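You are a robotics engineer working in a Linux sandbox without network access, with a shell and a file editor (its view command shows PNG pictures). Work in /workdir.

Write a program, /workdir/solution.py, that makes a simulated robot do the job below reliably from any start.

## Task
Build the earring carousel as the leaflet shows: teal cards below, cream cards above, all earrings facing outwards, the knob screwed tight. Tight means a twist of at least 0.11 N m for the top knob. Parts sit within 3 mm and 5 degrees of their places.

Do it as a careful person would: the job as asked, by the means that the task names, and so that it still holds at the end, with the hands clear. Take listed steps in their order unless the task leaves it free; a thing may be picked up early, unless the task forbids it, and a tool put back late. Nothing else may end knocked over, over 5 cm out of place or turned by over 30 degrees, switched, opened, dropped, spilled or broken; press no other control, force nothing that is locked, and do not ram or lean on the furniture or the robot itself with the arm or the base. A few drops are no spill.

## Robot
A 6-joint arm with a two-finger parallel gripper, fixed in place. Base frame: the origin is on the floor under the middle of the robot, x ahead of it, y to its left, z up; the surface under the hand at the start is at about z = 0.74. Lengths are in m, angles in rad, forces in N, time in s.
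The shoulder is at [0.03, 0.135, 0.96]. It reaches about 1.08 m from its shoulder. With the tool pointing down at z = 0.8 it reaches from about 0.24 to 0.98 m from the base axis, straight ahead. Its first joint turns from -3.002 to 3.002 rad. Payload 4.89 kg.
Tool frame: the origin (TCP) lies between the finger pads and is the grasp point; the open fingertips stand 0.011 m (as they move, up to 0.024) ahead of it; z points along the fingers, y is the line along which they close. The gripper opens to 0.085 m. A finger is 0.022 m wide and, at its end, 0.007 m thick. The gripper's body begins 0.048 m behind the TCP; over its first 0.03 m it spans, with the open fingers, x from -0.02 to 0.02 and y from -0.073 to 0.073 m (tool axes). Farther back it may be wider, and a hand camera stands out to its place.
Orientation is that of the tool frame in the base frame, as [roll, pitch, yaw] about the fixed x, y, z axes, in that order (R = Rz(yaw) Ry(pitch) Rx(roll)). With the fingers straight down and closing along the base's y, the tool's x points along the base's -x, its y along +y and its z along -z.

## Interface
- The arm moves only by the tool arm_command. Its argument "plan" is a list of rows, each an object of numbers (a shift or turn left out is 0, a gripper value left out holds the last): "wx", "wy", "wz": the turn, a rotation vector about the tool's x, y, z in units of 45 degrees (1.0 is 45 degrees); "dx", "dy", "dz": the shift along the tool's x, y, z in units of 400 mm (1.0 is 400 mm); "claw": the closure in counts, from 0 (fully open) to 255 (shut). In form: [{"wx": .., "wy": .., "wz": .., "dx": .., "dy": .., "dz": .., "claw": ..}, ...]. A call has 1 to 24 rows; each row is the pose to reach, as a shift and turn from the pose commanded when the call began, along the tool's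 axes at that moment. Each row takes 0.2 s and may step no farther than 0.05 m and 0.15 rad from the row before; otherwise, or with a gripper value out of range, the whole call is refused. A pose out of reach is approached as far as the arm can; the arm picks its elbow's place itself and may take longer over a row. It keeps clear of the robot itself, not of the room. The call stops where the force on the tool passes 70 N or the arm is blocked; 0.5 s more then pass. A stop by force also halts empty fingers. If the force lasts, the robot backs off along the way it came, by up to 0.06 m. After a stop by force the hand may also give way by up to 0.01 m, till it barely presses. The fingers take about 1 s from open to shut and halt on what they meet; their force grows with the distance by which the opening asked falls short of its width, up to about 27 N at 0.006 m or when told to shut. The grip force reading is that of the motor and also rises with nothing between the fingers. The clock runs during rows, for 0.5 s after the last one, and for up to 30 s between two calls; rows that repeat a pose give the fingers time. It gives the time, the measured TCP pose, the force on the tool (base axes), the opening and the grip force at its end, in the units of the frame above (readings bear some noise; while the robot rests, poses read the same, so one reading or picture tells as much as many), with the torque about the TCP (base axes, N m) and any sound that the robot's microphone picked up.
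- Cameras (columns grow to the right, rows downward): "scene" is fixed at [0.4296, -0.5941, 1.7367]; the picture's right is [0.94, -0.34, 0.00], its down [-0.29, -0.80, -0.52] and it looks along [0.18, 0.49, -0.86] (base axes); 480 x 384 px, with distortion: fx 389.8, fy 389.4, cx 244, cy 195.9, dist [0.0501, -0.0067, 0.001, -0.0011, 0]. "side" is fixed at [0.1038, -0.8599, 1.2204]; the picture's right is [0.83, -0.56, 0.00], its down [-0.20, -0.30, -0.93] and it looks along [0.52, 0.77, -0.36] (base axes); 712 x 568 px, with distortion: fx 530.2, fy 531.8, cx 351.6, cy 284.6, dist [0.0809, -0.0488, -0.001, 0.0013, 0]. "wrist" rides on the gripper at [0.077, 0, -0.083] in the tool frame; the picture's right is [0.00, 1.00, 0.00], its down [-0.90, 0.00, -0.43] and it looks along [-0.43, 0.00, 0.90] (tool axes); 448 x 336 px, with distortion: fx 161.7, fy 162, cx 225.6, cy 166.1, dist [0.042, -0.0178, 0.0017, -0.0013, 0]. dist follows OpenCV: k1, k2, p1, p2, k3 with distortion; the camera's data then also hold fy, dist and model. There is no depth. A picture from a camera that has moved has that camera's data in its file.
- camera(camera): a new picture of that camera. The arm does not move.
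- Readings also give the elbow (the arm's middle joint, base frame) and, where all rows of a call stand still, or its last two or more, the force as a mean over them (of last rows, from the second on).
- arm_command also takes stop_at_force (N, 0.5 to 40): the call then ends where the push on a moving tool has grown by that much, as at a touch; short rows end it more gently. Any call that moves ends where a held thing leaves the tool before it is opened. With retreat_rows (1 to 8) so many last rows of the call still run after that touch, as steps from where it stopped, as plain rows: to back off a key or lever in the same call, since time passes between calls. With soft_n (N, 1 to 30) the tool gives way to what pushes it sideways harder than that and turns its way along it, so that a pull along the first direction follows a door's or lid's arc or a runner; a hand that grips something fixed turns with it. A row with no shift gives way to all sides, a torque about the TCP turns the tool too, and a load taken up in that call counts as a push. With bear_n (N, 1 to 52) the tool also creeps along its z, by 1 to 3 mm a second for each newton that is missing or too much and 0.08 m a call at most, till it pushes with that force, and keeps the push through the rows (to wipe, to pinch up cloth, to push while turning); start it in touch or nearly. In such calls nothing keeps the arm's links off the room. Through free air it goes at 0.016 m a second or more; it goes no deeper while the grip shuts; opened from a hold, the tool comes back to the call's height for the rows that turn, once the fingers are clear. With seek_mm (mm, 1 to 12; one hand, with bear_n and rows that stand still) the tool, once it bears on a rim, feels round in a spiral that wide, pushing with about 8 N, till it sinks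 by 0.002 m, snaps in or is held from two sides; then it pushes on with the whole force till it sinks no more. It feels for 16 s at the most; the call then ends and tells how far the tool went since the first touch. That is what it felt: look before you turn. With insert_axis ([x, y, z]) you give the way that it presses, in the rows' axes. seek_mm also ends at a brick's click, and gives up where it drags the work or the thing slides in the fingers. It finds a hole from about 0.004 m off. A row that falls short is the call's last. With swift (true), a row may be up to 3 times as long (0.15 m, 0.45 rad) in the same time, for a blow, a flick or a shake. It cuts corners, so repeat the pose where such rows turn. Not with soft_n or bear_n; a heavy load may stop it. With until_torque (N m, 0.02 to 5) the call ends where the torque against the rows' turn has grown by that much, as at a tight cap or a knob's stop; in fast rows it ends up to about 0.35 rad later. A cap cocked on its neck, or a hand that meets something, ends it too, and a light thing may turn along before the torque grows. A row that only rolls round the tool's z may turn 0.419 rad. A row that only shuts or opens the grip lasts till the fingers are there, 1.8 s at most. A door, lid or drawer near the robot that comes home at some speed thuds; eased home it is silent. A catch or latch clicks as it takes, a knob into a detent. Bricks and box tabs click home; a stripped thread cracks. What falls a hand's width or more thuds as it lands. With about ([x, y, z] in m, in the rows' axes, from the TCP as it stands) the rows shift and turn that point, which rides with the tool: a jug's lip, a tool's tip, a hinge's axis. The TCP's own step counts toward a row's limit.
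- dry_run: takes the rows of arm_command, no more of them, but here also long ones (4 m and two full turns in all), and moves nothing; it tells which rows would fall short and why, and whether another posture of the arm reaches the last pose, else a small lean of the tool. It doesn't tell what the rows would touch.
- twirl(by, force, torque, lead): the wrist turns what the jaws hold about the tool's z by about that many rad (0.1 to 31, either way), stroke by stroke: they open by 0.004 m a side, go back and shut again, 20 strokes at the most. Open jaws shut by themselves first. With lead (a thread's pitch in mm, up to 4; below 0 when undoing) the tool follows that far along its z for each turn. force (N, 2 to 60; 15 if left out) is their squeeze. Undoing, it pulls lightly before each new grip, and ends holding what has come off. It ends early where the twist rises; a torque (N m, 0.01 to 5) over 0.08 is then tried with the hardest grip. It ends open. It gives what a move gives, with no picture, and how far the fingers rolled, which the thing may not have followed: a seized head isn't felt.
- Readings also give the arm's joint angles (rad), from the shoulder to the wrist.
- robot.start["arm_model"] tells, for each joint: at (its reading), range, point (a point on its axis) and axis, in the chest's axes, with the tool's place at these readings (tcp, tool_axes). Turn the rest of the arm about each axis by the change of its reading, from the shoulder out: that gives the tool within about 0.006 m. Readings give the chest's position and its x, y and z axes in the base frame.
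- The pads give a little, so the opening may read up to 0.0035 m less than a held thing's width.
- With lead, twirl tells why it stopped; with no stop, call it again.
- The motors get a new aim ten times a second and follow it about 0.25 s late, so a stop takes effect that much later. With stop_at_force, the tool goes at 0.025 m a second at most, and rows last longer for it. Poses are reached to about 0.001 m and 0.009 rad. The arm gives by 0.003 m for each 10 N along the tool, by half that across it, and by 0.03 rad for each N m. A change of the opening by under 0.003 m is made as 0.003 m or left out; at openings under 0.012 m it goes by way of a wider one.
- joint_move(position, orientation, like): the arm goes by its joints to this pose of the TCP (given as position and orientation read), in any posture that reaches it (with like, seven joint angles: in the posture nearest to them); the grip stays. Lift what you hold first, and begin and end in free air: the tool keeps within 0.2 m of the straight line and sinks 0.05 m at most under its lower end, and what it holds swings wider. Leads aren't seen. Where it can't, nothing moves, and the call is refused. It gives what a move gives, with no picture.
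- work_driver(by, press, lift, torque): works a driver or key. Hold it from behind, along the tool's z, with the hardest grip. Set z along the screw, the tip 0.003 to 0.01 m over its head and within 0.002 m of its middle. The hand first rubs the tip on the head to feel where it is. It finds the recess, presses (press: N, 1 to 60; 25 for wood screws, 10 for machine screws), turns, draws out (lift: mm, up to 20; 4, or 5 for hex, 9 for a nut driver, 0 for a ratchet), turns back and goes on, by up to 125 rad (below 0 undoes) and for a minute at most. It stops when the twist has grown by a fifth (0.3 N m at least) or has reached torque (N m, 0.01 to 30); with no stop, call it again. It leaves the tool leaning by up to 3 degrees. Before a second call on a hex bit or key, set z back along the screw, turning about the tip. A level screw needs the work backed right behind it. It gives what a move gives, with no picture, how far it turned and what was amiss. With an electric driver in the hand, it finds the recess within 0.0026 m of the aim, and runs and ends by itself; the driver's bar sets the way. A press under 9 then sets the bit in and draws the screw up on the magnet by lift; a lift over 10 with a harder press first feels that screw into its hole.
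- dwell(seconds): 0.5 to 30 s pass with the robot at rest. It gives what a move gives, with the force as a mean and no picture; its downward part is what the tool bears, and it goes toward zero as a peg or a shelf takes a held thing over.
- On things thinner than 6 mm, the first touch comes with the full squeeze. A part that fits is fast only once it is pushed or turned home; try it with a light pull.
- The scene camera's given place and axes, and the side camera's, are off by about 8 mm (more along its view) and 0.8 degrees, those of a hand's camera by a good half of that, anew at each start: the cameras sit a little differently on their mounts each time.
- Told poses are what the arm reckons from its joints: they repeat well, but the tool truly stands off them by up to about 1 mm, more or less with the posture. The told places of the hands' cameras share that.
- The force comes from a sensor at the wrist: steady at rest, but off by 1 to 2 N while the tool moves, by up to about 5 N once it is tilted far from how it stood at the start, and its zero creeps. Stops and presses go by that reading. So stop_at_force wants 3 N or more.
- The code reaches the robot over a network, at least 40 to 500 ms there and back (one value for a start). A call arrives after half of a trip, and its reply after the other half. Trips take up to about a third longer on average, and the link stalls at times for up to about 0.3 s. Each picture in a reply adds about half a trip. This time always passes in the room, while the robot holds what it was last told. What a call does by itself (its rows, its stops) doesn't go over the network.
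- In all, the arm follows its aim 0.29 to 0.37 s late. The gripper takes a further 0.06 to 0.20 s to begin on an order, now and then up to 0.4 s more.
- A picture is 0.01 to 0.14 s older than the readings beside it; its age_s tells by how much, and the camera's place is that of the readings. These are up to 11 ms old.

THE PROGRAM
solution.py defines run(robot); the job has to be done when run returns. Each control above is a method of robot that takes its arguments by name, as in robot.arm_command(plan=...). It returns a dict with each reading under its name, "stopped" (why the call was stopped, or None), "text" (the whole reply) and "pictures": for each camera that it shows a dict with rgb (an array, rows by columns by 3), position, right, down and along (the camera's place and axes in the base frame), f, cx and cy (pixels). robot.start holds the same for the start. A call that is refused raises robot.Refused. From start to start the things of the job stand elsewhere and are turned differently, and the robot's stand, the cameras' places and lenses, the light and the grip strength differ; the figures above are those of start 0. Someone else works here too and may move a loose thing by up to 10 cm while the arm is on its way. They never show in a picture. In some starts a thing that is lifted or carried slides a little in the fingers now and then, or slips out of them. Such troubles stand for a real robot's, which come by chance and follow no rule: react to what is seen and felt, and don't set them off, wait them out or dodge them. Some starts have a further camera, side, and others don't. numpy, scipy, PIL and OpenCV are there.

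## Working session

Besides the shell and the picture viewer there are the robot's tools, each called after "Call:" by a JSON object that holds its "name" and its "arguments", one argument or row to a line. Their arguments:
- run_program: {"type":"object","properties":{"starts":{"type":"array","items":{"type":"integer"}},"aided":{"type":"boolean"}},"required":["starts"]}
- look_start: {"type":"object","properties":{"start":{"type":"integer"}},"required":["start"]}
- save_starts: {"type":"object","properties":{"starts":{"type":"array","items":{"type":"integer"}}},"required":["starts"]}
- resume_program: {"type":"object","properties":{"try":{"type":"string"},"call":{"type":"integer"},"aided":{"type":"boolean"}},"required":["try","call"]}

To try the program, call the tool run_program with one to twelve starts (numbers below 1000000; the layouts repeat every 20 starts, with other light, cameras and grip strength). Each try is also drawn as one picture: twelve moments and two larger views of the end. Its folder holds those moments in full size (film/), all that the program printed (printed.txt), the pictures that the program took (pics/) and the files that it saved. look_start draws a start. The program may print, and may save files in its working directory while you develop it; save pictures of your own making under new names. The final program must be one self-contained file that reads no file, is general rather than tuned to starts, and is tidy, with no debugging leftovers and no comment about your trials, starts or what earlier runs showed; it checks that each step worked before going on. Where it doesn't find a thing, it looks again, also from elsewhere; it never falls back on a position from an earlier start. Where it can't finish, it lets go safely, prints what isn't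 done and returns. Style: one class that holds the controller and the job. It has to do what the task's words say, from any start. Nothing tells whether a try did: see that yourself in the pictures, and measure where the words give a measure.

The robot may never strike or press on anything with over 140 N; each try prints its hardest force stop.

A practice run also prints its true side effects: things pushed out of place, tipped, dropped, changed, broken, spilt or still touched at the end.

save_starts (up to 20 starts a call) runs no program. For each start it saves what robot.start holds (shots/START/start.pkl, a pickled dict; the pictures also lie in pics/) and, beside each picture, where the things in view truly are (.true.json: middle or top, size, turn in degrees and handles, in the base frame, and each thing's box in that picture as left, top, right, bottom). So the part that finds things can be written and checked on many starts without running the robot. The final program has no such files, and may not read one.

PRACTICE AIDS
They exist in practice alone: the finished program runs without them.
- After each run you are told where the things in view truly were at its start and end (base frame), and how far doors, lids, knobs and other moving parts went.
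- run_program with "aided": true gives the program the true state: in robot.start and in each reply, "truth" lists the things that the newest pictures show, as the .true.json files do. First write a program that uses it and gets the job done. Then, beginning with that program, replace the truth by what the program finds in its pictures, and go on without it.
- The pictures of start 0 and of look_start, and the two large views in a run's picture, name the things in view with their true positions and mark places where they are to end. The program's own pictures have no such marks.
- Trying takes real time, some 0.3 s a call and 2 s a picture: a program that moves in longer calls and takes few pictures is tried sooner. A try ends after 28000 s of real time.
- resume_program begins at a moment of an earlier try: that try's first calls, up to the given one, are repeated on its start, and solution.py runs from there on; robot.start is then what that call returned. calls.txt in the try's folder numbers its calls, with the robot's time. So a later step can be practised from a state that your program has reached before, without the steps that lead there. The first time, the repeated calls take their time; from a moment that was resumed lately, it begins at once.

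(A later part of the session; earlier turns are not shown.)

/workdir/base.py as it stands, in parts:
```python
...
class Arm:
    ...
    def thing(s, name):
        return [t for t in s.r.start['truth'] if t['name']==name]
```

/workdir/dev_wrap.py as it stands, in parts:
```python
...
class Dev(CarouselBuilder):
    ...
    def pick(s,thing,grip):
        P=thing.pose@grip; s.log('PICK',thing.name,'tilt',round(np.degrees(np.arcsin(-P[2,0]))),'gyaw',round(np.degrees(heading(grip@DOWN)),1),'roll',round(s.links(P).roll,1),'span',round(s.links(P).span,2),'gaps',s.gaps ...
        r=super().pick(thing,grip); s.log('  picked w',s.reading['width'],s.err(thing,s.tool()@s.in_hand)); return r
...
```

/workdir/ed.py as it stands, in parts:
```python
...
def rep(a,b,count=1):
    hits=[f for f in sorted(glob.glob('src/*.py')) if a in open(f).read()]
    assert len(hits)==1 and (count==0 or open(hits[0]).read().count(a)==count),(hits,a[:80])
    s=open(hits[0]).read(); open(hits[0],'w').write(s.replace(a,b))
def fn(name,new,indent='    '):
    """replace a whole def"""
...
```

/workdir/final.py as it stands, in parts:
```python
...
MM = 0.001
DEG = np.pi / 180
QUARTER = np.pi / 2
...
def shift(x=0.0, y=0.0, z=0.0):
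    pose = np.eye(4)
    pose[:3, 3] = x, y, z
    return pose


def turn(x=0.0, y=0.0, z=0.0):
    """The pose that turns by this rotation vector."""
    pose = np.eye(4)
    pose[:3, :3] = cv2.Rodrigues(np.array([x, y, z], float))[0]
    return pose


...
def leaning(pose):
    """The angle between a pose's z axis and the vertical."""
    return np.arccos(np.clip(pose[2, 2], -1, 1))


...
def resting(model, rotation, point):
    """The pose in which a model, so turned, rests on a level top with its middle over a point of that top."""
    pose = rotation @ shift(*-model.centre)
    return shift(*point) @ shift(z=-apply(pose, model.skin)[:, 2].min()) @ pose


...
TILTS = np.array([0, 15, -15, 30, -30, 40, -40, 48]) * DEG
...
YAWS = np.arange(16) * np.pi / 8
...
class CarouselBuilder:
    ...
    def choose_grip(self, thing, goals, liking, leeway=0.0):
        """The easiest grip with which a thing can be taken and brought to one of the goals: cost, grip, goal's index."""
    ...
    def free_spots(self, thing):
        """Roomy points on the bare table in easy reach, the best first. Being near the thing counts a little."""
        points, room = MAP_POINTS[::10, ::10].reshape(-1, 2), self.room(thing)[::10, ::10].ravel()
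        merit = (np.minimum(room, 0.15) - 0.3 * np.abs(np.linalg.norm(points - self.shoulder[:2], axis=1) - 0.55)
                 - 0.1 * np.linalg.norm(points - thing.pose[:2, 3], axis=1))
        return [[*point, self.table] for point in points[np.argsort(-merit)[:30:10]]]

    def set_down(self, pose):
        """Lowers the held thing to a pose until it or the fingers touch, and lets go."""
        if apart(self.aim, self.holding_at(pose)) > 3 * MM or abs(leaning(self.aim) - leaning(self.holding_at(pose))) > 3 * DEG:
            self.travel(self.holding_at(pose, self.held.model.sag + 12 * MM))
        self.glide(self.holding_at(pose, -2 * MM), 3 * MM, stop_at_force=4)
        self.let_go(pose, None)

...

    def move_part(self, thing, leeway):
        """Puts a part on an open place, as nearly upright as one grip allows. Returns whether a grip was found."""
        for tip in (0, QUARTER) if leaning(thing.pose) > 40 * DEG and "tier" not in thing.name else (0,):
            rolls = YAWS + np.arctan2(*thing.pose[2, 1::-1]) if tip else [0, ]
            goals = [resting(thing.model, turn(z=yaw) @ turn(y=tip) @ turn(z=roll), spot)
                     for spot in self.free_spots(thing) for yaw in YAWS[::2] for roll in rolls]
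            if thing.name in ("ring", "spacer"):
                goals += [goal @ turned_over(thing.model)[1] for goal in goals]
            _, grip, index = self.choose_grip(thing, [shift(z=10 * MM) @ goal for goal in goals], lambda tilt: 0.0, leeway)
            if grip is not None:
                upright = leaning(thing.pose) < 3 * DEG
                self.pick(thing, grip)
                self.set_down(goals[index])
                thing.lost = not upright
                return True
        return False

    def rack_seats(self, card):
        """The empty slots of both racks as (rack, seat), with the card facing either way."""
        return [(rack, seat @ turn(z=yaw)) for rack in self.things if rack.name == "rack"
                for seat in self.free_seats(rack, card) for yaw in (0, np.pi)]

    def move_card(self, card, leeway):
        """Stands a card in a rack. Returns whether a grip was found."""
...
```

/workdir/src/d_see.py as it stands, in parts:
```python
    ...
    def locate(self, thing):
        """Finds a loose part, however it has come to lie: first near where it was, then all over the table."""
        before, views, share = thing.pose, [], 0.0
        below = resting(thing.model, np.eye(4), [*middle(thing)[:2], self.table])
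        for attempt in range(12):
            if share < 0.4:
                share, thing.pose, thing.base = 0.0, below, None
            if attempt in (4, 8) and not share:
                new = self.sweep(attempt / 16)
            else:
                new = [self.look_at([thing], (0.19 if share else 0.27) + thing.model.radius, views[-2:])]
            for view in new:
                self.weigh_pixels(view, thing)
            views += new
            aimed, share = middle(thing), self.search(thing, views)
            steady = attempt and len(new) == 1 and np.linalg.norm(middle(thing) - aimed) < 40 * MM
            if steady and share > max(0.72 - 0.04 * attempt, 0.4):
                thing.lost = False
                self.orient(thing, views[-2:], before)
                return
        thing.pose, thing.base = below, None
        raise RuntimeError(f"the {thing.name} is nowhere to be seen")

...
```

```bash
cd /workdir && cat src/a_geom.py; cat dev_wrap.py; cat mk.sh
```

```text
"""Builds the earring carousel: ring, large tier, teal cards, spacer, small tier, knob, cream cards.

Every part is a set of convex prisms. The same models serve to measure the parts in the hand camera's
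pictures, to plan grips and paths that touch nothing, and to check each step. Poses are 4 x 4 matrices.
A part's origin is the middle of its underside, and a card's earrings face along its x axis.
"""
from functools import lru_cache
from itertools import product, takewhile
from types import SimpleNamespace

import cv2
import numpy as np
from scipy import ndimage, sparse
from scipy.spatial import ConvexHull, cKDTree
from scipy.spatial.distance import cdist
from scipy.spatial.transform import Rotation

MM = 0.001
DEG = np.pi / 180
QUARTER = np.pi / 2
DOWN = np.diag([-1.0, 1.0, -1.0, 1.0])


# ------------------------------------------------------------------------------------------------ poses

def shift(x=0.0, y=0.0, z=0.0):
    pose = np.eye(4)
    pose[:3, 3] = x, y, z
    return pose


def turn(x=0.0, y=0.0, z=0.0):
    """The pose that turns by this rotation vector."""
    pose = np.eye(4)
    pose[:3, :3] = cv2.Rodrigues(np.array([x, y, z], float))[0]
    return pose


def nudge(step):
    """The pose for a six-vector of shift and rotation vector."""
    return shift(*step[:3]) @ turn(*step[3:])


def inverse(pose):
    return np.linalg.inv(pose)


def step_between(a, b):
    """The six-vector that leads from pose a to pose b, along a's axes."""
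    delta = inverse(a) @ b
    return np.r_[delta[:3, 3], Rotation.from_matrix(delta[:3, :3]).as_rotvec()]


def between(a, b, stride, angle):
    """Even steps from pose a to pose b, none longer than this stride or angle."""
    step = step_between(a, b)
    count = int(max(np.linalg.norm(step[:3]) / stride, np.linalg.norm(step[3:]) / angle)) + 1
    return [a @ nudge(step * k / count) for k in range(1, count + 1)]


def separation(a, b):
    """How far two poses differ, a radian counting as 50 mm."""
    return np.linalg.norm(step_between(a, b) * np.repeat([1, 50 * MM], 3))


def nearest_on(path, pose):
    """The pose on a path, or just beyond it, that comes nearest to a pose."""
    a, b = min(zip(path, path[1:]), key=lambda ends: separation(ends[0], pose) + separation(ends[1], pose))
    return min((a @ nudge(share * step_between(a, b)) for share in np.linspace(-1, 2, 151)),
               key=lambda option: separation(option, pose))


def apply(pose, points):
    return np.asarray(points) @ pose[:3, :3].T + pose[:3, 3]


def unit(vectors):
    return vectors / (np.linalg.norm(vectors, axis=-1, keepdims=True) + 1e-12)


def wrap(angle, period=2 * np.pi):
    return (angle + period / 2) % period - period / 2


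def heading(pose):
    return np.arctan2(pose[1, 0], pose[0, 0])


def apart(a, b, axes=2):
    """The level distance between two poses, or with three axes the whole distance."""
    return np.linalg.norm(a[:axes, 3] - b[:axes, 3])


def leaning(pose):
    """The angle between a pose's z axis and the vertical."""
    return np.arccos(np.clip(pose[2, 2], -1, 1))


def centred(pose):
    """A part's pose in the tool frame once the pads have brought its axis midway between them."""
    upright = turn(*np.cross(pose[:3, 2], unit(pose[:3, 2] * [1, 0, 1])))
    return shift(*pose[:3, 3] * [1, 0, 1]) @ upright @ shift(*-pose[:3, 3]) @ pose


def hand_at(point, yaw, tilt=0.0):
    """The tool at a point, fingers down. Yaw 0 has the camera towards -x; a positive tilt lowers the camera."""
    return shift(*point) @ turn(z=yaw) @ turn(y=-tilt) @ DOWN


# ------------------------------------------------------------------------------------------------ shapes, sizes in mm

def prism(outline, bottom, top):
    """Corners of an upright prism: first those of the bottom face, then those of the top face."""
    outline = np.asarray(outline, float)
    return np.vstack([np.c_[outline, np.full(len(outline), z)] for z in (bottom, top)]) * MM


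def cylinder(radius, bottom, top):
    angles = np.linspace(0, 2 * np.pi, 64 if radius > 50 else 24, endpoint=False)
    return prism(radius * np.c_[np.cos(angles), np.sin(angles)], bottom, top)


def block(x0, x1, y0, y1, bottom, top):
    return prism([(x0, y0), (x1, y0), (x1, y1), (x0, y1)], bottom, top)


def skin(corners, gap):
    """Points on a prism's surface, about gap apart."""
    def between(a, b):
        count = int(np.linalg.norm(b - a, axis=1).max() / gap) + 2
        return (a + np.linspace(0, 1, count)[:, None, None] * (b - a)).reshape(-1, 3)

    low, high = (between(face, np.roll(face, 1, axis=0)) for face in np.split(corners, 2))
    points = np.vstack([corners, low, high, between(low, high),
                        between(low, low.mean(axis=0)), between(high, high.mean(axis=0))])
    return points[np.unique(np.round(points / gap), axis=0, return_index=True)[1]]


def solid(corners, material=None, gap=4 * MM):
    """A convex prism. Its outline is looked for in pictures only if it has a material."""
    centre = corners.mean(axis=0)
    return SimpleNamespace(corners=corners, material=material, skin=skin(corners, gap), centre=centre,
                           radius=np.linalg.norm(corners - centre, axis=1).max(),
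                           planes=np.unique(ConvexHull(corners).equations.round(6), axis=0))


def shape(solids, rims=(), **sizes):
    """A rigid model: its solids, and as (corners, kind) the rims of holes, slots and bright patches on their tops."""
    points = np.vstack([part.skin for part in solids])
    centre = (points.min(axis=0) + points.max(axis=0)) / 2
    return SimpleNamespace(solids=solids, rims=list(rims), skin=points, centre=centre,
                           extent=np.linalg.norm(points - centre, axis=1).max(), **sizes)


def tier_shape(radius, orbit, height):
    quarters = [turn(z=k * QUARTER) for k in range(4)]
    pockets = [solid(apply(q, block(orbit - 6, orbit + 6, -30, 30, 6, 21)), "walnut") for q in quarters]
    holes = [apply(q, block(orbit - 2.8, orbit + 2.8, -27.1, 27.1, 21, 21)) for q in quarters]
    holes.append(cylinder(5.5, height, height))
    return shape([solid(cylinder(radius, 0, 6), "walnut"), solid(cylinder(16, 6, height), "walnut")] + pockets,
                 [(hole, "hollow") for hole in holes], radius=radius * MM, height=height * MM, width=32.8 * MM,
                 hold=(height - 25) * MM, waist=(height - 13) * MM, sag=20 * MM,
                 seats=[q @ shift(orbit * MM, 0, 6 * MM) for q in quarters])


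def rack_shape():
    places = [68 * k for k in range(-2, 3)]
    return shape([solid(block(-25, 25, -170, 170, 0, 7.5), "oak")]
                 + [solid(block(-6, 6, y - 30, y + 30, 8, 23)) for y in places],
                 radius=25 * MM, height=23 * MM, seats=[shift(0, y * MM, 8 * MM) for y in places])


def card_shape(colour):
    return shape([solid(block(-1, 1, -26, 26, 0, 68), colour)], radius=26 * MM, height=68 * MM, width=2 * MM,
                 hold=54 * MM, sag=9 * MM)


def round_shape(radius, height, material, hold, bore=None):
    """A cylinder. Its ends are bevelled, so its outline is that of a slightly shorter one."""
    rims = [(cylinder(bore, height, height), "hollow")] if bore else []
    if material == "brass":
        rims.append((cylinder(radius - 0.4, height - 0.2, height - 0.2), "brass top"))
    return shape([solid(cylinder(radius, 0.8, height - 0.8), material)], rims,
                 radius=radius * MM, height=height * MM, width=(2 * radius + 0.8) * MM, hold=hold * MM,
                 waist=height / 2 * MM, sag=min(height - hold - 2, 20) * MM)


SHAPES = {
    "foot": shape([solid(cylinder(69.2, 0, 15.5), "black"), solid(cylinder(5, 16, 191)), solid(cylinder(3, 191, 203))],
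                  radius=70 * MM, height=203 * MM),
    "ring": round_shape(16, 10, "brass", hold=2, bore=5.5),
    "large tier": tier_shape(75, 58, 40),
    "spacer": round_shape(10.8, 55, "walnut", hold=30, bore=5.5),
    "small tier": tier_shape(58, 40, 70),
    "knob": round_shape(12.4, 18, "brass", hold=4),
    "rack": rack_shape(),
    "teal card": card_shape("teal"),
    "cream card": card_shape("cream"),
    "other card": card_shape(None),
    "table edge": shape([solid(block(-60, 0, -600, 600, -0.1, 0), "table")]),
}
SEAT_HEIGHT = {"ring": 16 * MM, "large tier": 26 * MM, "spacer": 66 * MM, "small tier": 121 * MM, "knob": 192 * MM}
STUD_LENGTH = 12 * MM
SLOT_DEPTH = 15 * MM
FULL_OPENING = 85 * MM


def make(name, pose, base=None):
    """A thing in the world. Its base is the rack, tier or foot that it sits in or on, or None if it is loose."""
    return SimpleNamespace(name=name, model=SHAPES[name], pose=pose, base=base, lost=False, done=False, face=None)


def middle(thing):
    return apply(thing.pose, thing.model.centre)


def resting(model, rotation, point):
    """The pose in which a model, so turned, rests on a level top with its middle over a point of that top."""
    pose = rotation @ shift(*-model.centre)
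    return shift(*point) @ shift(z=-apply(pose, model.skin)[:, 2].min()) @ pose


def turned_over(model):
    """The half turns about a model's middle: none, and about its x, y and z."""
    return [shift(*model.centre) @ turn(*np.pi * axis) @ shift(*-model.centre) for axis in np.eye(4, 3, -1)]


def overlap(a, b):
    """Whether the middle of either of two upright things lies over the other's base, or nearly."""
    def outside(inner, outer):
        planes = outer.model.solids[0].planes
        return (planes[np.abs(planes[:, 2]) < 0.5] @ inverse(outer.pose) @ inner.pose[:, 3]).max()

    return min(outside(a, b), outside(b, a)) < 10 * MM


def fingertip(opening):
    """How far the fingertips stand ahead of the TCP: they swing forward as they close."""
    return np.sqrt((57.5 * MM) ** 2 - (opening / 2 - 5.5 * MM) ** 2) - 33 * MM


@lru_cache(maxsize=None)
def hand_shape(opening):
    """The gripper in the tool frame, at an opening given in mm."""
    def across(outline, half_width):
        return prism(outline, -half_width, half_width)[:, [2, 0, 1]]

    def lengthwise(outline, half_width):
        return prism(outline, -half_width, half_width)[:, [0, 2, 1]]

    half, tip = opening / 2, fingertip(opening * MM) / MM
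    knuckle = np.array([62 + 7 * (opening / 85) ** 0.5 + 1, -62 - 28 * opening / 85])
    pads, backs, links = [], [], []
    for side in (np.array([1, 1]), np.array([-1, 1])):
        pad = [(half, tip), (half + 7, tip), (half + 7, tip - 37.5), (half, tip - 37.5)]
        back = [(half + 7, tip - 6), (half + 14, tip - 7), (half + 14, tip - 40), (half + 7, tip - 40)]
        link = [(half + 1, tip - 38), (half + 30, tip - 42), knuckle + (5 * opening / 85, 4),
                knuckle - (6, 6), (30, -92), (7, -80)]
        pads.append(solid(across(np.array(pad) * side, 11), "black"))
        backs.append(solid(across(np.array(back) * side, 8)))
        links.append(solid(across(np.array(link) * side, 18), gap=8 * MM))
    palm = solid(across([(-20, -48), (20, -48), (43, -83), (38, -105), (-38, -105), (-43, -83)], 18), gap=8 * MM)
    rear = [solid(corners, gap=8 * MM) for corners in (
        cylinder(39, -190, -104),
        block(-56, -30, -17, 17, -123, -85),
        lengthwise([(77, -118), (100, -107), (90, -84), (63, -97)], 14),
        lengthwise([(36, -130), (72, -114), (68, -104), (36, -119)], 6))]
    return shape(pads + backs + links + [palm], fingers=np.vstack([s.skin for s in pads + backs]),
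                 body=np.vstack([s.skin for s in links + [palm] + rear]))


# ---- development wrapper
import pickle, time, traceback, builtins
TN={'foot':'carousel foot','ring':'bearing ring','spacer':'spacer tube','knob':'top knob','rack':'card rack','teal card':'earring card','cream card':'earring card','other card':'earring card'}
np.set_printoptions(precision=1,suppress=True,linewidth=200)
class Dev(CarouselBuilder):
    def __init__(s,robot):
        s.st=None; s.skip=0; s.rng=np.random.default_rng(int(abs(robot.start['position'][0])*1e4)+EXP.get('seed',0)); s.cut=None; s.dropped={}
        if EXP.get('states'):
            s.st=st=min(EXP['states'],key=lambda e:np.linalg.norm(np.subtract(e['at'],robot.start['position'])))
            super().__init__(SimpleNamespace(start={**st['start'],**{k:v for k,v in robot.start.items() if k not in('pictures','arm_model','chest position')}}))
            s.things=[make(n,p,b) for n,p,b in st['things']]
            for k,t in enumerate(s.things):
                t.base=None if t.base is None else s.things[t.base]; t.face=np.full((24,32,3),np.nan)
                t.done=bool(t.base) and 'tier' in t.base.name
                if "extra" in st: t.lost,t.done,t.face=st["extra"][k]; t.face=None if t.face is None else t.face.reshape(24,32,3)
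            s.held=None if st['held'] is None else s.things[st['held']]; s.in_hand=st['in_hand']; s.mount=st['mount']; s.table=st['table']
            if st['resume']: s.aim=st['aim']; s.opening=st['opening']
            s.maps=st['maps']; s.free_table,s.clutter_gap,s.clutter_top=s.maps; s.map_edge([]); s.edge=st.get("edge",s.edge); s.skip=st['skip']
            v=pinhole(st['start']['pictures']['wrist']); v.usable=v.valid; s.last_view=v
        else: super().__init__(robot)
        s.views=[]; s.f=open('log.txt','w'); s.truth=robot.start.get('truth',[]); s.calls=[]; s.states=[]
        class P:
            Refused=robot.Refused; start=robot.start
            def __getattr__(p,n):
                def call(**k):
                    if s.n>EXP.get('limit',700): raise SystemExit('call limit')
                    if n=='arm_command' and s.cut is not None:
                        cut,s.cut=s.cut,None; plan=k['plan']; j=int(cut*len(plan)); plan=(plan+plan[-1:]*2)[:min(j+3,24)]
                        plan=[dict(r,claw=round(255*(1-(s.held.model.width+0.012)/0.085))) if i>=j else r for i,r in enumerate(plan)]
                        s.log('   INJECT',s.held.name,'row',j,'of',len(k['plan'])); robot.arm_command(plan=plan); s.n+=1
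                        r=dict(robot.arm_command(plan=[dict(claw=255)]*3)); r['stopped']='stopped in row 0: the held thing left the tool'
                    else: r=getattr(robot,n)(**k)
                    s.truth=r.get('truth',s.truth)
                    if n=='camera': s.pic={a:b for a,b in r['pictures'][k['camera']].items()}
                    else:
                        s.calls.append((n,{a:b for a,b in k.items() if a!='plan'},{a:b for a,b in r.items() if a not in('text','pictures','arm_model')}))
                        if n=='arm_command' and (r['stopped'] or r.get('sound')): s.log('   STOP',list(k.values())[1:],str(r['stopped'])[11:52],r['position'],r['ft_force'],r['width'],r.get('sound',''))
                        if n not in('arm_command','twirl','dry_run'): s.log('  ',n,{a:b for a,b in k.items() if a!='plan'},{a:(b[:60] if a=='stopped' and b and n=='arm_command' else b) for a,b in r.items() if a not in('text','pictures','arm_model','truth','chest axes','chest position','elbow','joint angles','clock','orientation',"joints allow a turn about the tool's z of")})
                    s.n+=1
                    if n=='twirl': s.log('   TEXT',r['stopped'],r['fingers rolled'],r.get('sound',''),[(a['name'][:5],a['centre'],a['yaw'],a.get('tilt')) for a in s.truth if a['name'] in('top knob','small tier','large tier','carousel foot')])
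                    if n not in('camera','dry_run') and 'truth' in r: s.watch(r)
                    return r
                return call
        s.n=0; s.was=None; s.robot=P()
    def log(s,*a): builtins.print(f"[{s.n} {s.reading['clock']:.0f}s]",*a,file=s.f,flush=True)
    def err(s,t,pose=None):
        pose=t.pose if pose is None else pose
        c=apply(pose,[0,0,t.model.height/2]); m=[a for a in s.truth if a['name']==TN.get(t.name,t.name)]
        if not m: return ''
        a=min(m,key=lambda a:np.linalg.norm(np.array(a['centre'])-c))
        return f"err {(c-a['centre'])*1e3} yaw {wrap(heading(pose)-a['yaw']*DEG,QUARTER)/DEG if 'tier' in t.name or 'card' in t.name else 0:.1f} tilt {a.get('tilt')}"
    def watch(s,r):
        T=shift(*r['position'])@turn(*Rotation.from_euler('xyz',r['orientation']).as_rotvec())
        if s.held:
            t=s.held; m=[a for a in s.truth if a['name']==TN.get(t.name,t.name)]
            if m:
                c=apply(T@s.in_hand,[0,0,t.model.height/2]); a=min(m,key=lambda a:np.linalg.norm(np.array(a['centre'])-c))
                d=np.r_[apply(inverse(T),a['centre'])*1e3,a.get('tilt',0)]
                if s.was is None: s.was=d; s.t0=r['clock']
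                elif np.abs(d-s.was)[:3].max()>1.6 or abs(d-s.was)[3]>2.5:
                    s.log('   SLIDE',t.name,'world',T[:3,:3]@(d-s.was)[:3],'tilt',s.was[3],'->',d[3],'at',a['centre'],'after',round(r['clock']-s.t0,1),'w',r['width']); s.was=d
        else: s.was=None
    def state(s): return dict(things=[(t.name,t.pose,next((k for k,o in enumerate(s.things) if o is t.base),None)) for t in s.things],held=next((k for k,o in enumerate(s.things) if o is s.held),None),in_hand=s.in_hand,mount=s.mount,table=s.table,gains=s.gains,extra=[(t.lost,t.done,t.face) for t in s.things],step=getattr(s,'step',0),edge=s.edge,aim=s.aim,opening=s.opening,n=s.n)
    def snap(s):
        v=super().snap(); v.k=len(s.views); L=[t.name for t in s.things if t.lost]; L and L!=getattr(s,'L0',0) and s.log('  LOST',L,'v',v.k); s.L0=L; s.views.append(dict(pic=s.pic,tool=v.tool,width=s.reading['width'],truth=s.truth,tag=traceback.extract_stack()[-2].name,**s.state())); return v
    def fit(s,group,views,spread,reaches,pivot=None):
        r=super().fit(group,views,spread,reaches,pivot); s.lastfit=r; s.pivot=group[0].pose if pivot is None else pivot; return r
    def fitstr(s): return f"{s.lastfit[1]:.0f}/{s.lastfit[2]:.0f} move {step_between(s.pivot,s.lastfit[0]@s.pivot)*[1e3,1e3,1e3,57.3,57.3,57.3]}"
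    def measure(s,thing,views,*a,**k):
        r=super().measure(thing,views,*a,**k); s.log('  measure',thing.name,'v',[v.k for v in views],r,s.fitstr(),s.err(thing)); return r
    def check_hold(s,view):
        h=s.in_hand; b=s.fit([s.held],[view],np.zeros(6),(2,))[1]; r=super().check_hold(view); s.log('  hold','CHANGED' if not np.allclose(h,s.in_hand) else 'kept',b,s.held.name,'v',view.k,s.fitstr(),s.err(s.held)); return r
    def rise(s,*a,**k):
        if s.held and s.was is None: s.watch(s.reading)
        return super().rise(*a,**k)
    def check_seated(s,thing):
        r=super().check_seated(thing); s.log('  seated',thing.name,s.fitstr(),s.err(thing)); return r
    def spot(s,thing,views):
        r=super().spot(thing,views); s.log('  spot',thing.name,round(r[0],2),s.err(thing,r[1])); return r
    def calibrate(s,views):
        r=super().calibrate(views); s.log('  calib',round(r,2),step_between(CAMERA_MOUNT,s.mount)*1e3,round(s.table,4)); return r
    def survey(s):
        super().survey(); s.log('found',[t.name[0] for t in s.things if 'card' in t.name]); s.maps=(s.free_table,s.clutter_gap.astype(np.float32),s.clutter_top.astype(np.float32))
        for t in s.things[:8]: s.log('   ',t.name,s.err(t))
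    def pick(s,thing,grip):
        P=thing.pose@grip; s.log('PICK',thing.name,'tilt',round(np.degrees(np.arcsin(-P[2,0]))),'gyaw',round(np.degrees(heading(grip@DOWN)),1),'roll',round(s.links(P).roll,1),'span',round(s.links(P).span,2),'gaps',s.gaps(P,thing.model.width+SPARE,s.obstacles(thing))*1e3)
        r=super().pick(thing,grip); s.log('  picked w',s.reading['width'],s.err(thing,s.tool()@s.in_hand)); return r
    def enter(s,carrier,seat,*a,**k):
        goal=carrier.pose@seat; P=s.holding_at(goal); s.log('  ENTER roll',round(s.links(P).roll,1),'gaps',s.gaps(P,s.opening_for(s.held,True),s.obstacles(s.held))*1e3,'held',s.err(s.held,s.tool()@s.in_hand))
        r=super().enter(carrier,seat,*a,**k); s.log('  entered',step_between(carrier.pose@seat,r)[:2]*1e3,'h',round(s.held_height(r)*1e3,1),'F',s.reading['ft_force']); return r
    def persist(s,name,step):
        s.step=getattr(s,'step',-1)+1
        if s.step<s.skip or s.step>=s.skip+EXP.get('steps',99) or s.step not in EXP.get('only',range(99)): return True
        s.log('STEP',s.step,name); r=super().persist(name,step)
        if not r and EXP.get('go on') and s.step:
            for t in s.things:
                if t.lost or 'card' in t.name and not t.base: t.lost=False; t.done=True
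            return True
        return r
    def hover_over(s,carrier,seat,height):
        p=EXP.get('drops',{}).get('card' if 'card' in s.held.name else s.held.name,0)
        if not s.dropped.get(s.step) and s.rng.random()<p: s.cut=s.rng.uniform(*EXP.get('when',(0,1)))
        s.dropped[s.step]=True
        return super().hover_over(carrier,seat,height)
    def pstr(s,t): return f"at {(middle(t)-[0,0,s.table])*1e3} lean {leaning(t.pose)/DEG:.0f} x_up {t.pose[2,0]:.2f} top {np.arctan2(*t.pose[1::-1,2])/DEG:.0f} base {t.base and t.base.name} {s.err(t)}"
    def search(s,thing,views):
        t=time.process_time(); r=super().search(thing,views); s.log('  search',thing.name,[v.k for v in views],round(r,2),s.pstr(thing),'cpu',round(time.process_time()-t,1)); return r
    def locate(s,thing):
        super().locate(thing); s.log('  LOCATED',thing.name,s.pstr(thing))
    def read_card(s,card):
        r=super().read_card(card); s.log('  read',r,'pattern',round(pattern(card.face),2)); return r
    def drag(s,card,poses,holds):
        r=super().drag(card,poses,holds); s.log('  DRAG',r,len(poses),s.pstr(card)); return r
    def let_go(s,pose,base):
        s.log('  let go at',round(s.held_height(pose)*1e3,1),'F',s.reading['ft_force']); super().let_go(pose,base)
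def run(robot):
    B=Dev(robot); t=time.time()
    globals()['print']=lambda *a:(B.log('PRINT',*a),builtins.print(*a))
    try: exec(EXP.get('code','B.build()'),{**globals(),'B':B})
    except BaseException: B.log(traceback.format_exc()); builtins.print(traceback.format_exc()[-300:])
    B.log('real',round(time.time()-t),'cpu',round(time.process_time()),'pics',len(B.views))
    pickle.dump(dict(views=B.views,calls=B.calls,maps=getattr(B,'maps',None),end=B.state()),open('log.pkl','wb'))
cat src/*.py > final.py; python3 mkexp.py "$@"; python3 -m py_compile solution.py; python3 -m pyflakes final.py 2>/dev/null
```

```bash
cd /workdir && cat > p1.py <<'EOF'
exec(open('ed.py').read())
fn('move_part','''
def move_part(self, thing, leeway):
    """Puts a part on an open place, as nearly upright as one grip allows. Returns whether a grip was found."""
    yaws, lean = [turn(z=yaw) for yaw in YAWS[::2]], leaning(thing.pose)
    choices = [yaws + [yaw @ turn(x=np.pi) for yaw in yaws if thing.name in ("ring", "spacer")]]
    if lean > 40 * DEG:
        roll = np.arctan2(thing.pose[2, 1], -thing.pose[2, 0])
        if "tier" in thing.name:
            # With its hub towards the robot, the hand has room to right a tier in a second go.
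            choices.append([turn(z=yaw) @ turn(y=lean) @ turn(z=roll) for yaw in np.pi + TILTS[:5]])
        else:
            choices.append([yaw @ turn(y=QUARTER) @ turn(z=roll + more) for yaw in yaws for more in YAWS])
    for attitudes in choices:
        goals = [resting(thing.model, turn(z=np.arctan2(spot[1], spot[0])) @ attitude, spot)
                 for spot in self.free_spots(thing) for attitude in attitudes]
        _, grip, index = self.choose_grip(thing, [shift(z=10 * MM) @ goal for goal in goals], lambda tilt: 0.0, leeway)
        if grip is not None:
            self.pick(thing, grip)
            self.set_down(goals[index])
            thing.lost = lean > 3 * DEG
            return True
    return False
''',4)
rep('''            if share < 0.4:
                share, thing.pose, thing.base = 0.0, below, None
            if attempt in (4, 8) and not share:''','''            if share < 0.2:
                share, thing.pose, thing.base = 0.0, below, None
            if attempt in (4, 8) and share < 0.4:''')
rep("share > max(0.72 - 0.04 * attempt, 0.4):","share > 0.72 - 0.045 * attempt:")
EOF
python3 p1.py; cat ed.py; cat mkexp.py; cat src/b_vision.py
```

```text
import glob
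def rep(a,b,count=1):
    hits=[f for f in sorted(glob.glob('src/*.py')) if a in open(f).read()]
    assert len(hits)==1 and (count==0 or open(hits[0]).read().count(a)==count),(hits,a[:80])
    s=open(hits[0]).read(); open(hits[0],'w').write(s.replace(a,b))
def fn(name,new,indent='    '):
    """replace a whole def"""
    import re
    for f in sorted(glob.glob('src/*.py')):
        s=open(f).read()
        m=re.search(r'^%sdef %s\(.*?(?=^\n(?:\n|%s(?:def |# ---|@))|\Z)'%(indent,name,indent),s,re.S|re.M)
        if m:
            open(f,'w').write(s[:m.start()]+new.lstrip('\n')+s[m.end():]); return
    raise KeyError(name)
# usage: mk.sh "dict(drops={'card':1},steps=2)" run:view:skip[:s]   (":s" = from scratch, not resumed)
import sys,pickle,zlib,base64,numpy as np
exp=eval(sys.argv[1]) if len(sys.argv)>1 else {}
states=[]
for a in sys.argv[2:]:
    p=a.split(':'); L=pickle.load(open(f'runs/{p[0]}/log.pkl','rb')); V=L['views']
    n=int(p[0].split('start')[1])
    st0=pickle.load(open(f'shots/{n if n<20 else n%20}/start.pkl','rb'))
    scratch=len(p)>3
    k=int(p[1]) if p[1] else next(k for k,v in enumerate(V) if v['tag'] in('pick','grasp'))
    e={a:b for a,b in V[k].items() if a not in('pic','truth')}
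    e['start']={'pictures':{'wrist':st0['pictures']['wrist']},'arm_model':st0['arm_model'],'chest position':st0['chest position']}
    e['maps']=tuple(m if m.dtype==bool else m.astype(np.float16).astype(np.float32) for m in L['maps']); e['resume']=not scratch
    e['at']=st0['position'] if scratch else e['tool'][:3,3]; e['skip']=int(p[2]) if p[2] else e['step']
    print(a,'view',k,'call',e['n'],'skip',e['skip']); states.append(e)
exp['states']=states
open('solution.py','w').write(open('final.py').read()+'\nimport pickle,zlib,base64\nEXP=pickle.loads(zlib.decompress(base64.b64decode(%r)))\n'%base64.b64encode(zlib.compress(pickle.dumps(exp)))+open('dev_wrap.py').read())


# ------------------------------------------------------------------------------------------------ pictures

TABLE_COLOUR = np.array([128.0, 144.0, 162.0])
PRINTED = 0.2
CREAM = unit(np.array([1.0, 0.94, 0.8]))
# For each material a measure of colour that rises where the material ends, and the least rise per pixel at an edge.
CONTRAST = {
    "walnut": (lambda c: c @ [-0.5, 0.0, 1.0], 8),
    "oak": (lambda c: c @ [-0.7, 0.0, 1.0], 8),
    "brass": (lambda c: c @ [-0.3, 0.0, 1.0], 6),
    "brass top": (lambda c: c @ [-1.0, 0.0, 0.5], 6),
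    "black": (lambda c: c @ [0.2, 0.4, 0.4], 8),
    "hollow": (lambda c: c @ [0.8, 0.4, 0.0], 5),
    "table": (lambda c: c @ [1.0, 0.0, -1.0], 5),
    "teal": (lambda c: c @ [1.0, -0.5, -0.4], 5),
    "cream": (lambda c: np.linalg.norm(np.cross(c, CREAM), axis=-1) - 0.3 * c @ CREAM, 4),
}
# Each material's log(red / green), log(green / blue) and log brightness, and how much these vary.
TONES = {
    "black": ((0.04, 0.01, 4.15), (0.05, 0.05, 0.35)),
    "walnut": ((0.27, 0.18, 4.1), (0.07, 0.12, 0.35)),
    "oak": ((0.19, 0.27, 4.65), (0.06, 0.1, 0.3)),
    "brass": ((0.15, 0.55, 4.7), (0.14, 0.25, 0.5)),
    "teal": ((-0.42, 0.06, 4.4), (0.2, 0.1, 0.4)),
    "cream": ((0.09, 0.1, 4.8), (0.06, 0.08, 0.4)),
}


def resemblance(colours, material):
    """How much each of these colours looks like a material, from 0 to 1."""
    red, green, blue = np.moveaxis(np.log(np.maximum(colours, 0) + 10), -1, 0)
    mean, spread = TONES[material]
    tones = np.stack([red - green, green - blue, (red + green + blue) / 3], axis=-1)
    return 1 / (1 + (np.sum(((tones - mean) / spread) ** 2, axis=-1) / 7) ** 2)


def likeness(colours, material):
    """How much a patch of colours looks like a material, from 0 to 1."""
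    return resemblance(np.median(colours, axis=0), material) if len(colours) else 0.0


def pinhole(picture):
    """The picture without its lens distortion."""
    lens = np.array([[picture["f"], 0, picture["cx"]], [0, picture.get("fy", picture["f"]), picture["cy"]], [0, 0, 1]])
    rgb = np.asarray(picture["rgb"], np.float32)
    maps = cv2.initUndistortRectifyMap(lens, np.array(picture.get("dist", np.zeros(5)), float), None, lens,
                                       rgb.shape[1::-1], cv2.CV_32FC1)
    valid = (maps[0] >= 0) & (maps[0] <= rgb.shape[1] - 1) & (maps[1] >= 0) & (maps[1] <= rgb.shape[0] - 1)
    return SimpleNamespace(rgb=cv2.remap(rgb, *maps, cv2.INTER_LANCZOS4, borderMode=cv2.BORDER_REPLICATE),
                           focal=lens.diagonal()[:2], centre=lens[:2, 2], valid=valid)


def project(view, points):
    """Pixels of points that are given in the camera's frame."""
    return points[..., :2] / np.maximum(points[..., 2:], 5 * MM) * view.focal + view.centre


def pick_pixels(mask, pixels):
    """The mask's values at these pixels; false outside the picture."""
    cells = np.round(pixels).astype(int)
    within = (cells >= 0).all(axis=-1) & (cells < mask.shape[::-1]).all(axis=-1)
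    cells[~within] = 0
    return within & mask[cells[..., 1], cells[..., 0]]


def colours_at(view, pixels):
    """Colours at a two-dimensional array of pixels."""
    pixels = pixels.astype(np.float32)
    return cv2.remap(view.rgb, pixels[..., 0], pixels[..., 1], cv2.INTER_CUBIC, borderMode=cv2.BORDER_REPLICATE)


def cover(view, model, pose):
    """The pixels that a model covers, its pose given in the camera's frame."""
    mask = np.zeros(view.valid.shape, np.uint8)
    for part in model.solids:
        points = apply(pose, part.corners)
        if points[:, 2].max() > 20 * MM:
            cv2.fillConvexPoly(mask, cv2.convexHull(np.round(project(view, points)).astype(np.int32)), 1)
    return mask > 0


def sight_lines(view):
    """For each pixel the point that it shows at a depth of 1, in the camera's frame."""
    pixels = np.stack(np.indices(view.valid.shape)[::-1], axis=-1)
    return np.dstack([(pixels - view.centre) / view.focal, np.ones(view.valid.shape)])


def depth_image(view, model, pose):
    """The depth at which each pixel shows a model, whose pose is given in the camera's frame."""
    depth, lines, eye = np.full(view.valid.shape, np.inf), sight_lines(view), inverse(pose)[:3, 3]
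    for part in model.solids:
        mask = cover(view, SimpleNamespace(solids=[part]), pose)
        slope = lines[mask] @ pose[:3, :3] @ part.planes[:, :3].T
        reach = -(part.planes[:, :3] @ eye + part.planes[:, 3]) / np.minimum(slope, -1e-9)
        depth[mask] = np.minimum(depth[mask], np.where(slope < -0.02, reach, 0).max(axis=1))
    return depth


def silhouette_worth(views, model, turns, centres, floor):
    """For many poses of a model at once: the sum of the views' evidence over its silhouettes, and their area."""
    hull = ConvexHull(np.vstack([part.corners for part in model.solids]))
    a, b, c = hull.points[hull.simplices].transpose(1, 0, 2)
    facets, rotations = np.cross(b - a, c - a) / 4, turns.as_matrix()
    samples = np.random.default_rng(0).permutation(model.skin)[:150] - model.centre
    points = centres[:, None] + samples @ rotations.transpose(0, 2, 1)
    worth, area = np.zeros((2, len(centres)))
    for view in views:
        local = apply(inverse(view.camera), points)
        columns, rows = np.clip(np.round(project(view, local)), 0, np.subtract(view.valid.shape[::-1], 1)).astype(int).T
        evidence = view.evidence[rows, columns].T * (local[..., 2] < view.depth[rows, columns].T + 3 * MM)
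        size = np.abs(np.einsum("ni,nij->nj", unit(centres - view.camera[:3, 3]), rotations) @ facets.T).sum(axis=1)
        worth += size * np.where(points[..., 2] < floor - 2 * MM, -1, evidence).mean(axis=1)
        area += size * (evidence != 0).mean(axis=1)
    return worth, area


def best_silhouette(views, model, turns, centres, freedom, floor):
    """Breeds the best pose from seeds, varying them along and about the base axes that freedom names."""
    random = np.random.default_rng(0)
    for scale in np.geomspace(1, 0.05, 10):
        best = np.tile(np.argsort(-silhouette_worth(views, model, turns, centres, floor)[0])[:50], 20)
        steps = random.normal(size=(len(best), 6)) * np.repeat([8 * MM, 25 * DEG], 3) * scale * freedom
        steps[:50] = 0
        turns, centres = Rotation.from_rotvec(steps[:, 3:]) * turns[best], centres[best] + steps[:, :3]
    return shift(*centres[0]) @ turn(*turns[0].as_rotvec()) @ shift(*-model.centre)


def pattern(face):
    """How far the upper middle of a card's face differs from smooth shading. Fronts exceed PRINTED, backs don't."""
    core = face[3:-3, 11:-2]
    seen = np.isfinite(core[..., 0])
    if seen.sum() < 100:
        return 0.0
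    ramps = np.column_stack([np.ones(seen.sum()), *np.nonzero(seen)])
    shading = ramps @ np.linalg.lstsq(ramps, core[seen], rcond=None)[0]
    return np.quantile(np.linalg.norm(core[seen] - shading, axis=1), 0.75)


def correlation(a, b):
    """How alike two card faces are where both were seen, from -1 to 1."""
    both = np.isfinite(a + b)[..., 0]
    if both.sum() < 150:
        return 0.0
    a, b = (face[both] - face[both].mean(axis=0) for face in (a, b))
    return np.sum(a * b) / (np.linalg.norm(a) * np.linalg.norm(b))


def hidden(part, eye, points, margin, behind=False):
    """Which lines of sight pass through a solid before their point, or with behind anywhere. All in its frame."""
    rays = points - eye
    hit = np.linalg.norm(np.cross(unit(rays), part.centre - eye), axis=1) < part.radius + margin
    if hit.any():
        slope = rays[hit] @ part.planes[:, :3].T
        slope[np.abs(slope) < 1e-9] = 1e-9
        reach = (margin - part.planes[:, :3] @ eye - part.planes[:, 3]) / slope
        enter, leave = np.where(slope < 0, reach, 0).max(axis=1), np.where(slope > 0, reach, np.inf).min(axis=1)
        hit[hit] = (enter < leave) & (behind | (enter < 1))
    return hit


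def cut_near(corners, pose):
    """The corners of what is left of a prism in front of the camera."""
    depth = apply(pose, corners)[:, 2] - 20 * MM
    low, high = np.split(np.arange(len(corners)), 2)
    start, end = np.r_[low, high, low], np.r_[np.roll(low, 1), np.roll(high, 1), high]
    start, end = (ends[depth[start] * depth[end] < 0] for ends in (start, end))
    share = depth[start] / (depth[start] - depth[end])
    return np.vstack([corners[depth >= 0], corners[start] + share[:, None] * (corners[end] - corners[start])])


def outline(view, corners, pose):
    """Points along the outline of a convex body as the camera sees it, and their outward normals in the picture."""
    pixels = project(view, apply(pose, corners))
    start = cv2.convexHull(pixels.astype(np.float32), returnPoints=False)[:, 0]
    end = np.roll(start, -1)
    sides = pixels[end] - pixels[start]
    lengths = np.linalg.norm(sides, axis=1)
    counts = np.where(lengths > 1.0, np.clip(np.round(lengths / 2.5), 1, 40), 0).astype(int)
    side = np.repeat(np.arange(len(start)), counts)
    share = (np.arange(len(side)) - np.repeat(np.cumsum(counts) - counts, counts) + 0.5) / counts[side]
    points = corners[start[side]] + share[:, None] * (corners[end[side]] - corners[start[side]])
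    return points, unit(sides[side] @ np.array([[0.0, -1.0], [1.0, 0.0]]))


def unhidden(points, eye, pose, others, margin, material=None):
    """Which points of a model no other model hides, nor backs with the same material. Points and eye in its frame."""
    keep = np.ones(len(points), bool)
    for other, place in others:
        into = inverse(place) @ pose
        there, seen_from = apply(into, points), apply(into, eye)
        lifted = there + 1.5 * margin * unit(seen_from - there)
        for part in other.solids:
            keep &= ~hidden(part, seen_from, lifted, margin, behind=material is not None and part.material == material)
    return keep


def visible_edges(view, model, pose, others, hollows=True):
    """The edges of a model that should show in a view, as (points, normals, material).

    others lists (model, pose) of what may hide them. Poses are in the camera's frame.
    """
    eye = inverse(pose)[:3, 3]
    pieces = [(part.corners, part.material, part) for part in model.solids if part.material]
    pieces += [(rim, kind, None) for rim, kind in model.rims
               if unit(eye - rim[0])[2] > 0.25 and (hollows or kind != "hollow")]
    edges = []
    for corners, material, owner in pieces:
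        corners = cut_near(corners, pose)
        if len(corners) < 4:
            continue
        points, normals = outline(view, corners, pose)
        pixels = project(view, apply(pose, points))
        keep = pick_pixels(view.valid, pixels + 5 * normals) & pick_pixels(view.valid, pixels - 5 * normals)
        if material == "brass" and any(piece[1] == "brass top" for piece in pieces):
            keep &= points[:, 2] < corners[-1, 2] - MM
        if not keep.any():
            continue
        margin = 1.3 * np.linalg.norm(points.mean(axis=0) - eye) / view.focal[0]
        for part in model.solids:
            if part is not owner and (owner is not None or part.corners[:, 2].max() > corners[0, 2] + MM):
                keep &= ~hidden(part, eye, points, margin, behind=owner is not None)
        keep[keep] = unhidden(points[keep], eye, pose, others, margin, material)
        if keep.any():
            edges.append((points[keep], normals[keep], material))
    return edges


def visible_surface(view, model, pose, others):
    """The pixels of points on a model's first solid that show in a view, away from the solid's outline."""
    base = model.solids[0]
    points = base.centre + 0.8 * (base.skin[::1 + len(base.skin) // 200] - base.centre)
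    points = points[(apply(pose, points)[:, 2] > 15 * MM) & pick_pixels(view.valid, project(view, apply(pose, points)))]
    points = points[unhidden(points, inverse(pose)[:3, 3], pose, others, 2 * MM)]
    return project(view, apply(pose, points))


def find_edges(view, pixels, normals, material, reach):
    """How far along its normal each edge point truly lies, in pixels, and whether an edge was found there."""
    measure, least = CONTRAST[material]
    offsets = np.arange(-reach - 1.0, reach + 1.01, 0.25)
    line = pixels[:, None] + offsets[None, :, None] * normals[:, None]
    aside = 0.6 * normals[:, None, ::-1] * [1, -1]
    profile = measure((colours_at(view, line + aside) + colours_at(view, line - aside)) / 2)
    rise = 4 * ndimage.gaussian_filter1d(profile, 2.0, axis=1, order=1)[:, 3:-3]
    peak = np.clip(rise.argmax(axis=1), 1, rise.shape[1] - 2)
    before, top, after = (rise[np.arange(len(peak)), peak + k] for k in (-1, 0, 1))
    fraction = np.clip(0.5 * (before - after) / np.minimum(before - 2 * top + after, -1e-6), -1, 1)
    return offsets[peak + 3] + 0.25 * fraction, (top >= np.maximum(before, after)) & (top > least)


def align(sights, spread, reaches):
    """Fits parameters so that models' edges meet those in the pictures.

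    A sight is (view, model, place, others): place(parameters) is the model's pose in the camera's frame.
    spread is how far each parameter may plausibly be from zero. Glare and blur make all edges of a material seem
    to lie a little farther in or out, so that is fitted along. Returns the parameters, the number of edge points
    that were confirmed and the number that should have been.
    """
    count = len(spread)
    values, firmness = np.zeros(count), np.r_[spread, np.full(len(CONTRAST), 0.5)] ** -2
    for reach in reaches:
        rows, misses, expected = [np.zeros((0, len(firmness)))], [np.zeros(0)], 0
        for view, model, place, others in sights:
            pose = place(values)
            varied = [place(values + 1e-5 * change) for change in np.eye(count)]
            for points, normals, material in visible_edges(view, model, pose, others, hollows=reach <= 3):
                pixels = project(view, apply(pose, points))
                miss, found = find_edges(view, pixels, normals, material, reach)
                slopes = [((project(view, apply(p, points)) - pixels) * normals).sum(axis=1) / 1e-5 for p in varied]
                rows.append(np.transpose(slopes + [np.full(len(miss), m == material) for m in CONTRAST])[found])
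                misses.append(miss[found])
                expected += len(miss)
        rows, misses = np.vstack(rows), np.concatenate(misses)
        change = np.zeros(len(firmness))
        for scale in np.geomspace(reach, max(0.35, reach / 6), 5):
            weights = 1 / (1 + ((misses - rows @ change) / scale) ** 2) / 0.5 ** 2
            change = np.linalg.solve(rows.T * weights @ rows + np.diag(firmness),
                                     rows.T * weights @ misses - np.r_[values, np.zeros(len(CONTRAST))] * firmness)
        values = values + change[:count]
    return values, np.sum(np.abs(misses) < 0.9), expected


def even_regions(rgb, usable):
    """A picture's smoothed log colours, its regions of even colour as labels, and the size and tone of each region."""
    smooth = cv2.GaussianBlur(np.log(np.maximum(rgb, 0) + 12), (0, 0), 1.3)
    slope = np.sqrt(sum(cv2.Sobel(smooth, cv2.CV_32F, *d, scale=1 / 8) ** 2 for d in ((1, 0), (0, 1))).sum(axis=2))
    regions = ndimage.label(ndimage.binary_opening((slope < 0.035) & usable, iterations=2))[0]
    sizes = np.bincount(regions.ravel())
    return smooth, regions, sizes, {k: np.median(smooth[regions == k], axis=0) for k in np.flatnonzero(sizes > 60) if k}


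def white_balance(view):
    """Gains that give the table its usual colour. It is the bluest of the large even regions."""
    sizes, tones = even_regions(view.rgb, view.valid)[2:]
    main = max(tones, key=lambda k: tones[k] @ [-1, 0, 1] + 0.2 * np.log(sizes[k]))
    return (TABLE_COLOUR / (np.exp(tones[main]) - 12)).astype(np.float32)


def bare_table(rgb, usable):
    """The pixels that show the bare table."""
    def alike(change, darkest):
        bright = change.mean(axis=-1)
        return ((change @ [1, 0, -1] < 0.11) & (np.abs(change @ [1, -2, 1]) < 0.16) & (change @ [1, 0, -1] > -0.3)
                & (bright > darkest) & (bright < 0.3))

    smooth, regions, _, tones = even_regions(rgb, usable)
    usual = np.log(TABLE_COLOUR + 12)
    core = np.isin(regions, [k for k in tones if alike(tones[k] - usual, -0.55)])
    weight = cv2.GaussianBlur(core.astype(np.float32), (0, 0), 5)[..., None]
    nearby = (cv2.GaussianBlur(smooth * core[..., None], (0, 0), 5) + 1e-3 * usual) / (weight + 1e-3)
    sharp = cv2.GaussianBlur(np.log(np.maximum(rgb, 0) + 12), (0, 0), 0.8)
    table = ndimage.binary_opening(usable & alike(sharp - nearby, -0.42))
    return ndimage.binary_propagation(core & table, mask=table)


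# ------------------------------------------------------------------------------------------------ maps of the table

CELL = 4 * MM
MAP_CORNER = np.array([-0.3, -1.3])
MAP_SIZE = (425, 650)
MAP_POINTS = MAP_CORNER + CELL * np.stack(np.indices(MAP_SIZE), axis=-1)


def cells_of(points):
    """The map's cells under these points, as an index."""
    cells = np.clip(np.round((points[..., :2] - MAP_CORNER) / CELL), 0, np.subtract(MAP_SIZE, 1)).astype(int)
    return cells[..., 0], cells[..., 1]


def onto_map(view, camera, mask, height):
    """A mask of a picture, cast onto the level plane at a height."""
    lens = np.array([[view.focal[0], 0, view.centre[0]], [0, view.focal[1], view.centre[1]], [0, 0, 1]])
    plane = np.array([[0, CELL, MAP_CORNER[0]], [CELL, 0, MAP_CORNER[1]], [0, 0, height], [0, 0, 1]])
    return cv2.warpPerspective(mask.astype(np.float32), lens @ inverse(camera)[:3] @ plane, MAP_SIZE[::-1],
                               flags=cv2.INTER_LINEAR | cv2.WARP_INVERSE_MAP) > 0.5


def depth_within(mask):
    """How far inside a map's mask each cell lies; below zero outside."""
    return CELL * (ndimage.distance_transform_edt(mask) - ndimage.distance_transform_edt(~mask))


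def cheapest_path(cost, start, end):
    """A smooth path between two points over a map of costs."""
    cost, points = cost[::2, ::2], MAP_POINTS[::2, ::2].reshape(-1, 2)
    nodes = np.arange(cost.size).reshape(cost.shape)
    steps = [step for step in product(range(-2, 3), repeat=2) if np.gcd(*step) == 1]
    heads = np.concatenate([nodes[2:-2, 2:-2].ravel() for _ in steps])
    tails = np.concatenate([np.roll(nodes, step, (0, 1))[2:-2, 2:-2].ravel() for step in steps])
    weights = (cost.flat[heads] + cost.flat[tails]) * np.linalg.norm(points[heads] - points[tails], axis=1)
    first, last = (np.linalg.norm(points - point, axis=1).argmin() for point in (start, end))
    before = sparse.csgraph.dijkstra(sparse.csr_matrix((weights, (heads, tails)), (cost.size,) * 2), indices=first,
                                     return_predecessors=True)[1]
    trail = [last]
    while trail[0] != first:
        trail.insert(0, before[trail[0]])
    path = np.vstack([start, points[trail[1:-1]], end])
    for _ in range(3):
        path[1:-1] = (path[:-2] + 2 * path[1:-1] + path[2:]) / 4
    return path


def lengths_along(points):
    return np.r_[0, np.cumsum(np.linalg.norm(np.diff(points, axis=0), axis=1) + 1e-9)]


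def resample(points, marks, at):
    """Rows of points that lie at rising marks, interpolated at other marks."""
    return np.column_stack([np.interp(at, marks, column) for column in np.transpose(points)])


def footprint_peaks(taken, model, yaws, count):
    """The places and yaws at which a model's underside best matches the taken cells, with free cells around."""
    base = model.solids[0].corners
    half = int(np.linalg.norm(base, axis=1).max() / CELL) + 6
    scores = []
    for yaw in yaws:
        inner = np.zeros((2 * half + 1,) * 2, np.uint8)
        rim = (apply(turn(z=yaw), base)[:, 1::-1] / CELL + half) * 16
        cv2.fillConvexPoly(inner, cv2.convexHull(rim.astype(np.int32)), 1, shift=4)
        gap = ndimage.distance_transform_edt(1 - inner)
        core, around = ndimage.binary_erosion(inner), (gap > 1.5) & (gap < 4.5)
        scores.append(cv2.filter2D(taken.astype(np.float32), -1, core / core.sum() - around / around.sum()))
    best = np.max(scores, axis=0)
    peaks = []
    while len(peaks) < count and best.max() > 0.3:
        cell = np.unravel_index(best.argmax(), MAP_SIZE)
        peaks.append((MAP_POINTS[cell], yaws[np.argmax([score[cell] for score in scores])]))
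        best[np.linalg.norm(MAP_POINTS - MAP_POINTS[cell], axis=-1) < max(half * CELL * 0.6, 30 * MM)] = 0
    return peaksTraceback (most recent call last):
  File "/workdir/p1.py", line 2, in <module>
    fn('move_part','''
    ~~^^^^^^^^^^^^^^^^
    def move_part(self, thing, leeway):
    ^^^^^^^^^^^^^^^^^^^^^^^^^^^^^^^^^^^
    ...<19 lines>...
        return False
        ^^^^^^^^^^^^
    ''',4)
    ^^^^^^
  File "<string>", line 14, in fn
KeyError: 'move_part'
```

```bash
cd /workdir && python3 - <<'EOF'
s=open('ed.py').read()
s=s.replace("    import re\n","    import re,textwrap\n    if isinstance(indent,int): indent=' '*indent\n    new=textwrap.indent(textwrap.dedent(new),indent)\n")
open('ed.py','w').write(s)
EOF
python3 p1.py && sh mk.sh "dict(drops={'card':0.5},when=(0.6,0.97),limit=800,only=[1,2,3,4,5,6])" 033_start12::1:s 033_start15::1:s 033_start3::1:s 033_start16::1:s; cat ls.sh lr.sh
```

```text
033_start12::1:s view 13 call 28 skip 1
033_start15::1:s view 13 call 28 skip 1
033_start3::1:s view 14 call 31 skip 1
033_start16::1:s view 22 call 47 skip 1
# usage: ls.sh run  - story of a run
sed 's/  */ /g' runs/$1/log.txt | grep -E "${2:-STEP|INJECT|PRINT|LOCATED|PICK|let go|DRAG|LOST|Error|real}" | cut -c1-${3:-135}
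# usage: lr.sh runprefix [n]  - condensed log
for d in runs/$1*; do echo "== $d"; sed 's/  */ /g' $d/log.txt | grep -v -e ' search ' -e 'STOP \[[35]\]' -e 'SLIDE.*tilt.*[0-9][0-9]\.0' | head -${2:-45} | cut -c1-${3:-150}; done
```

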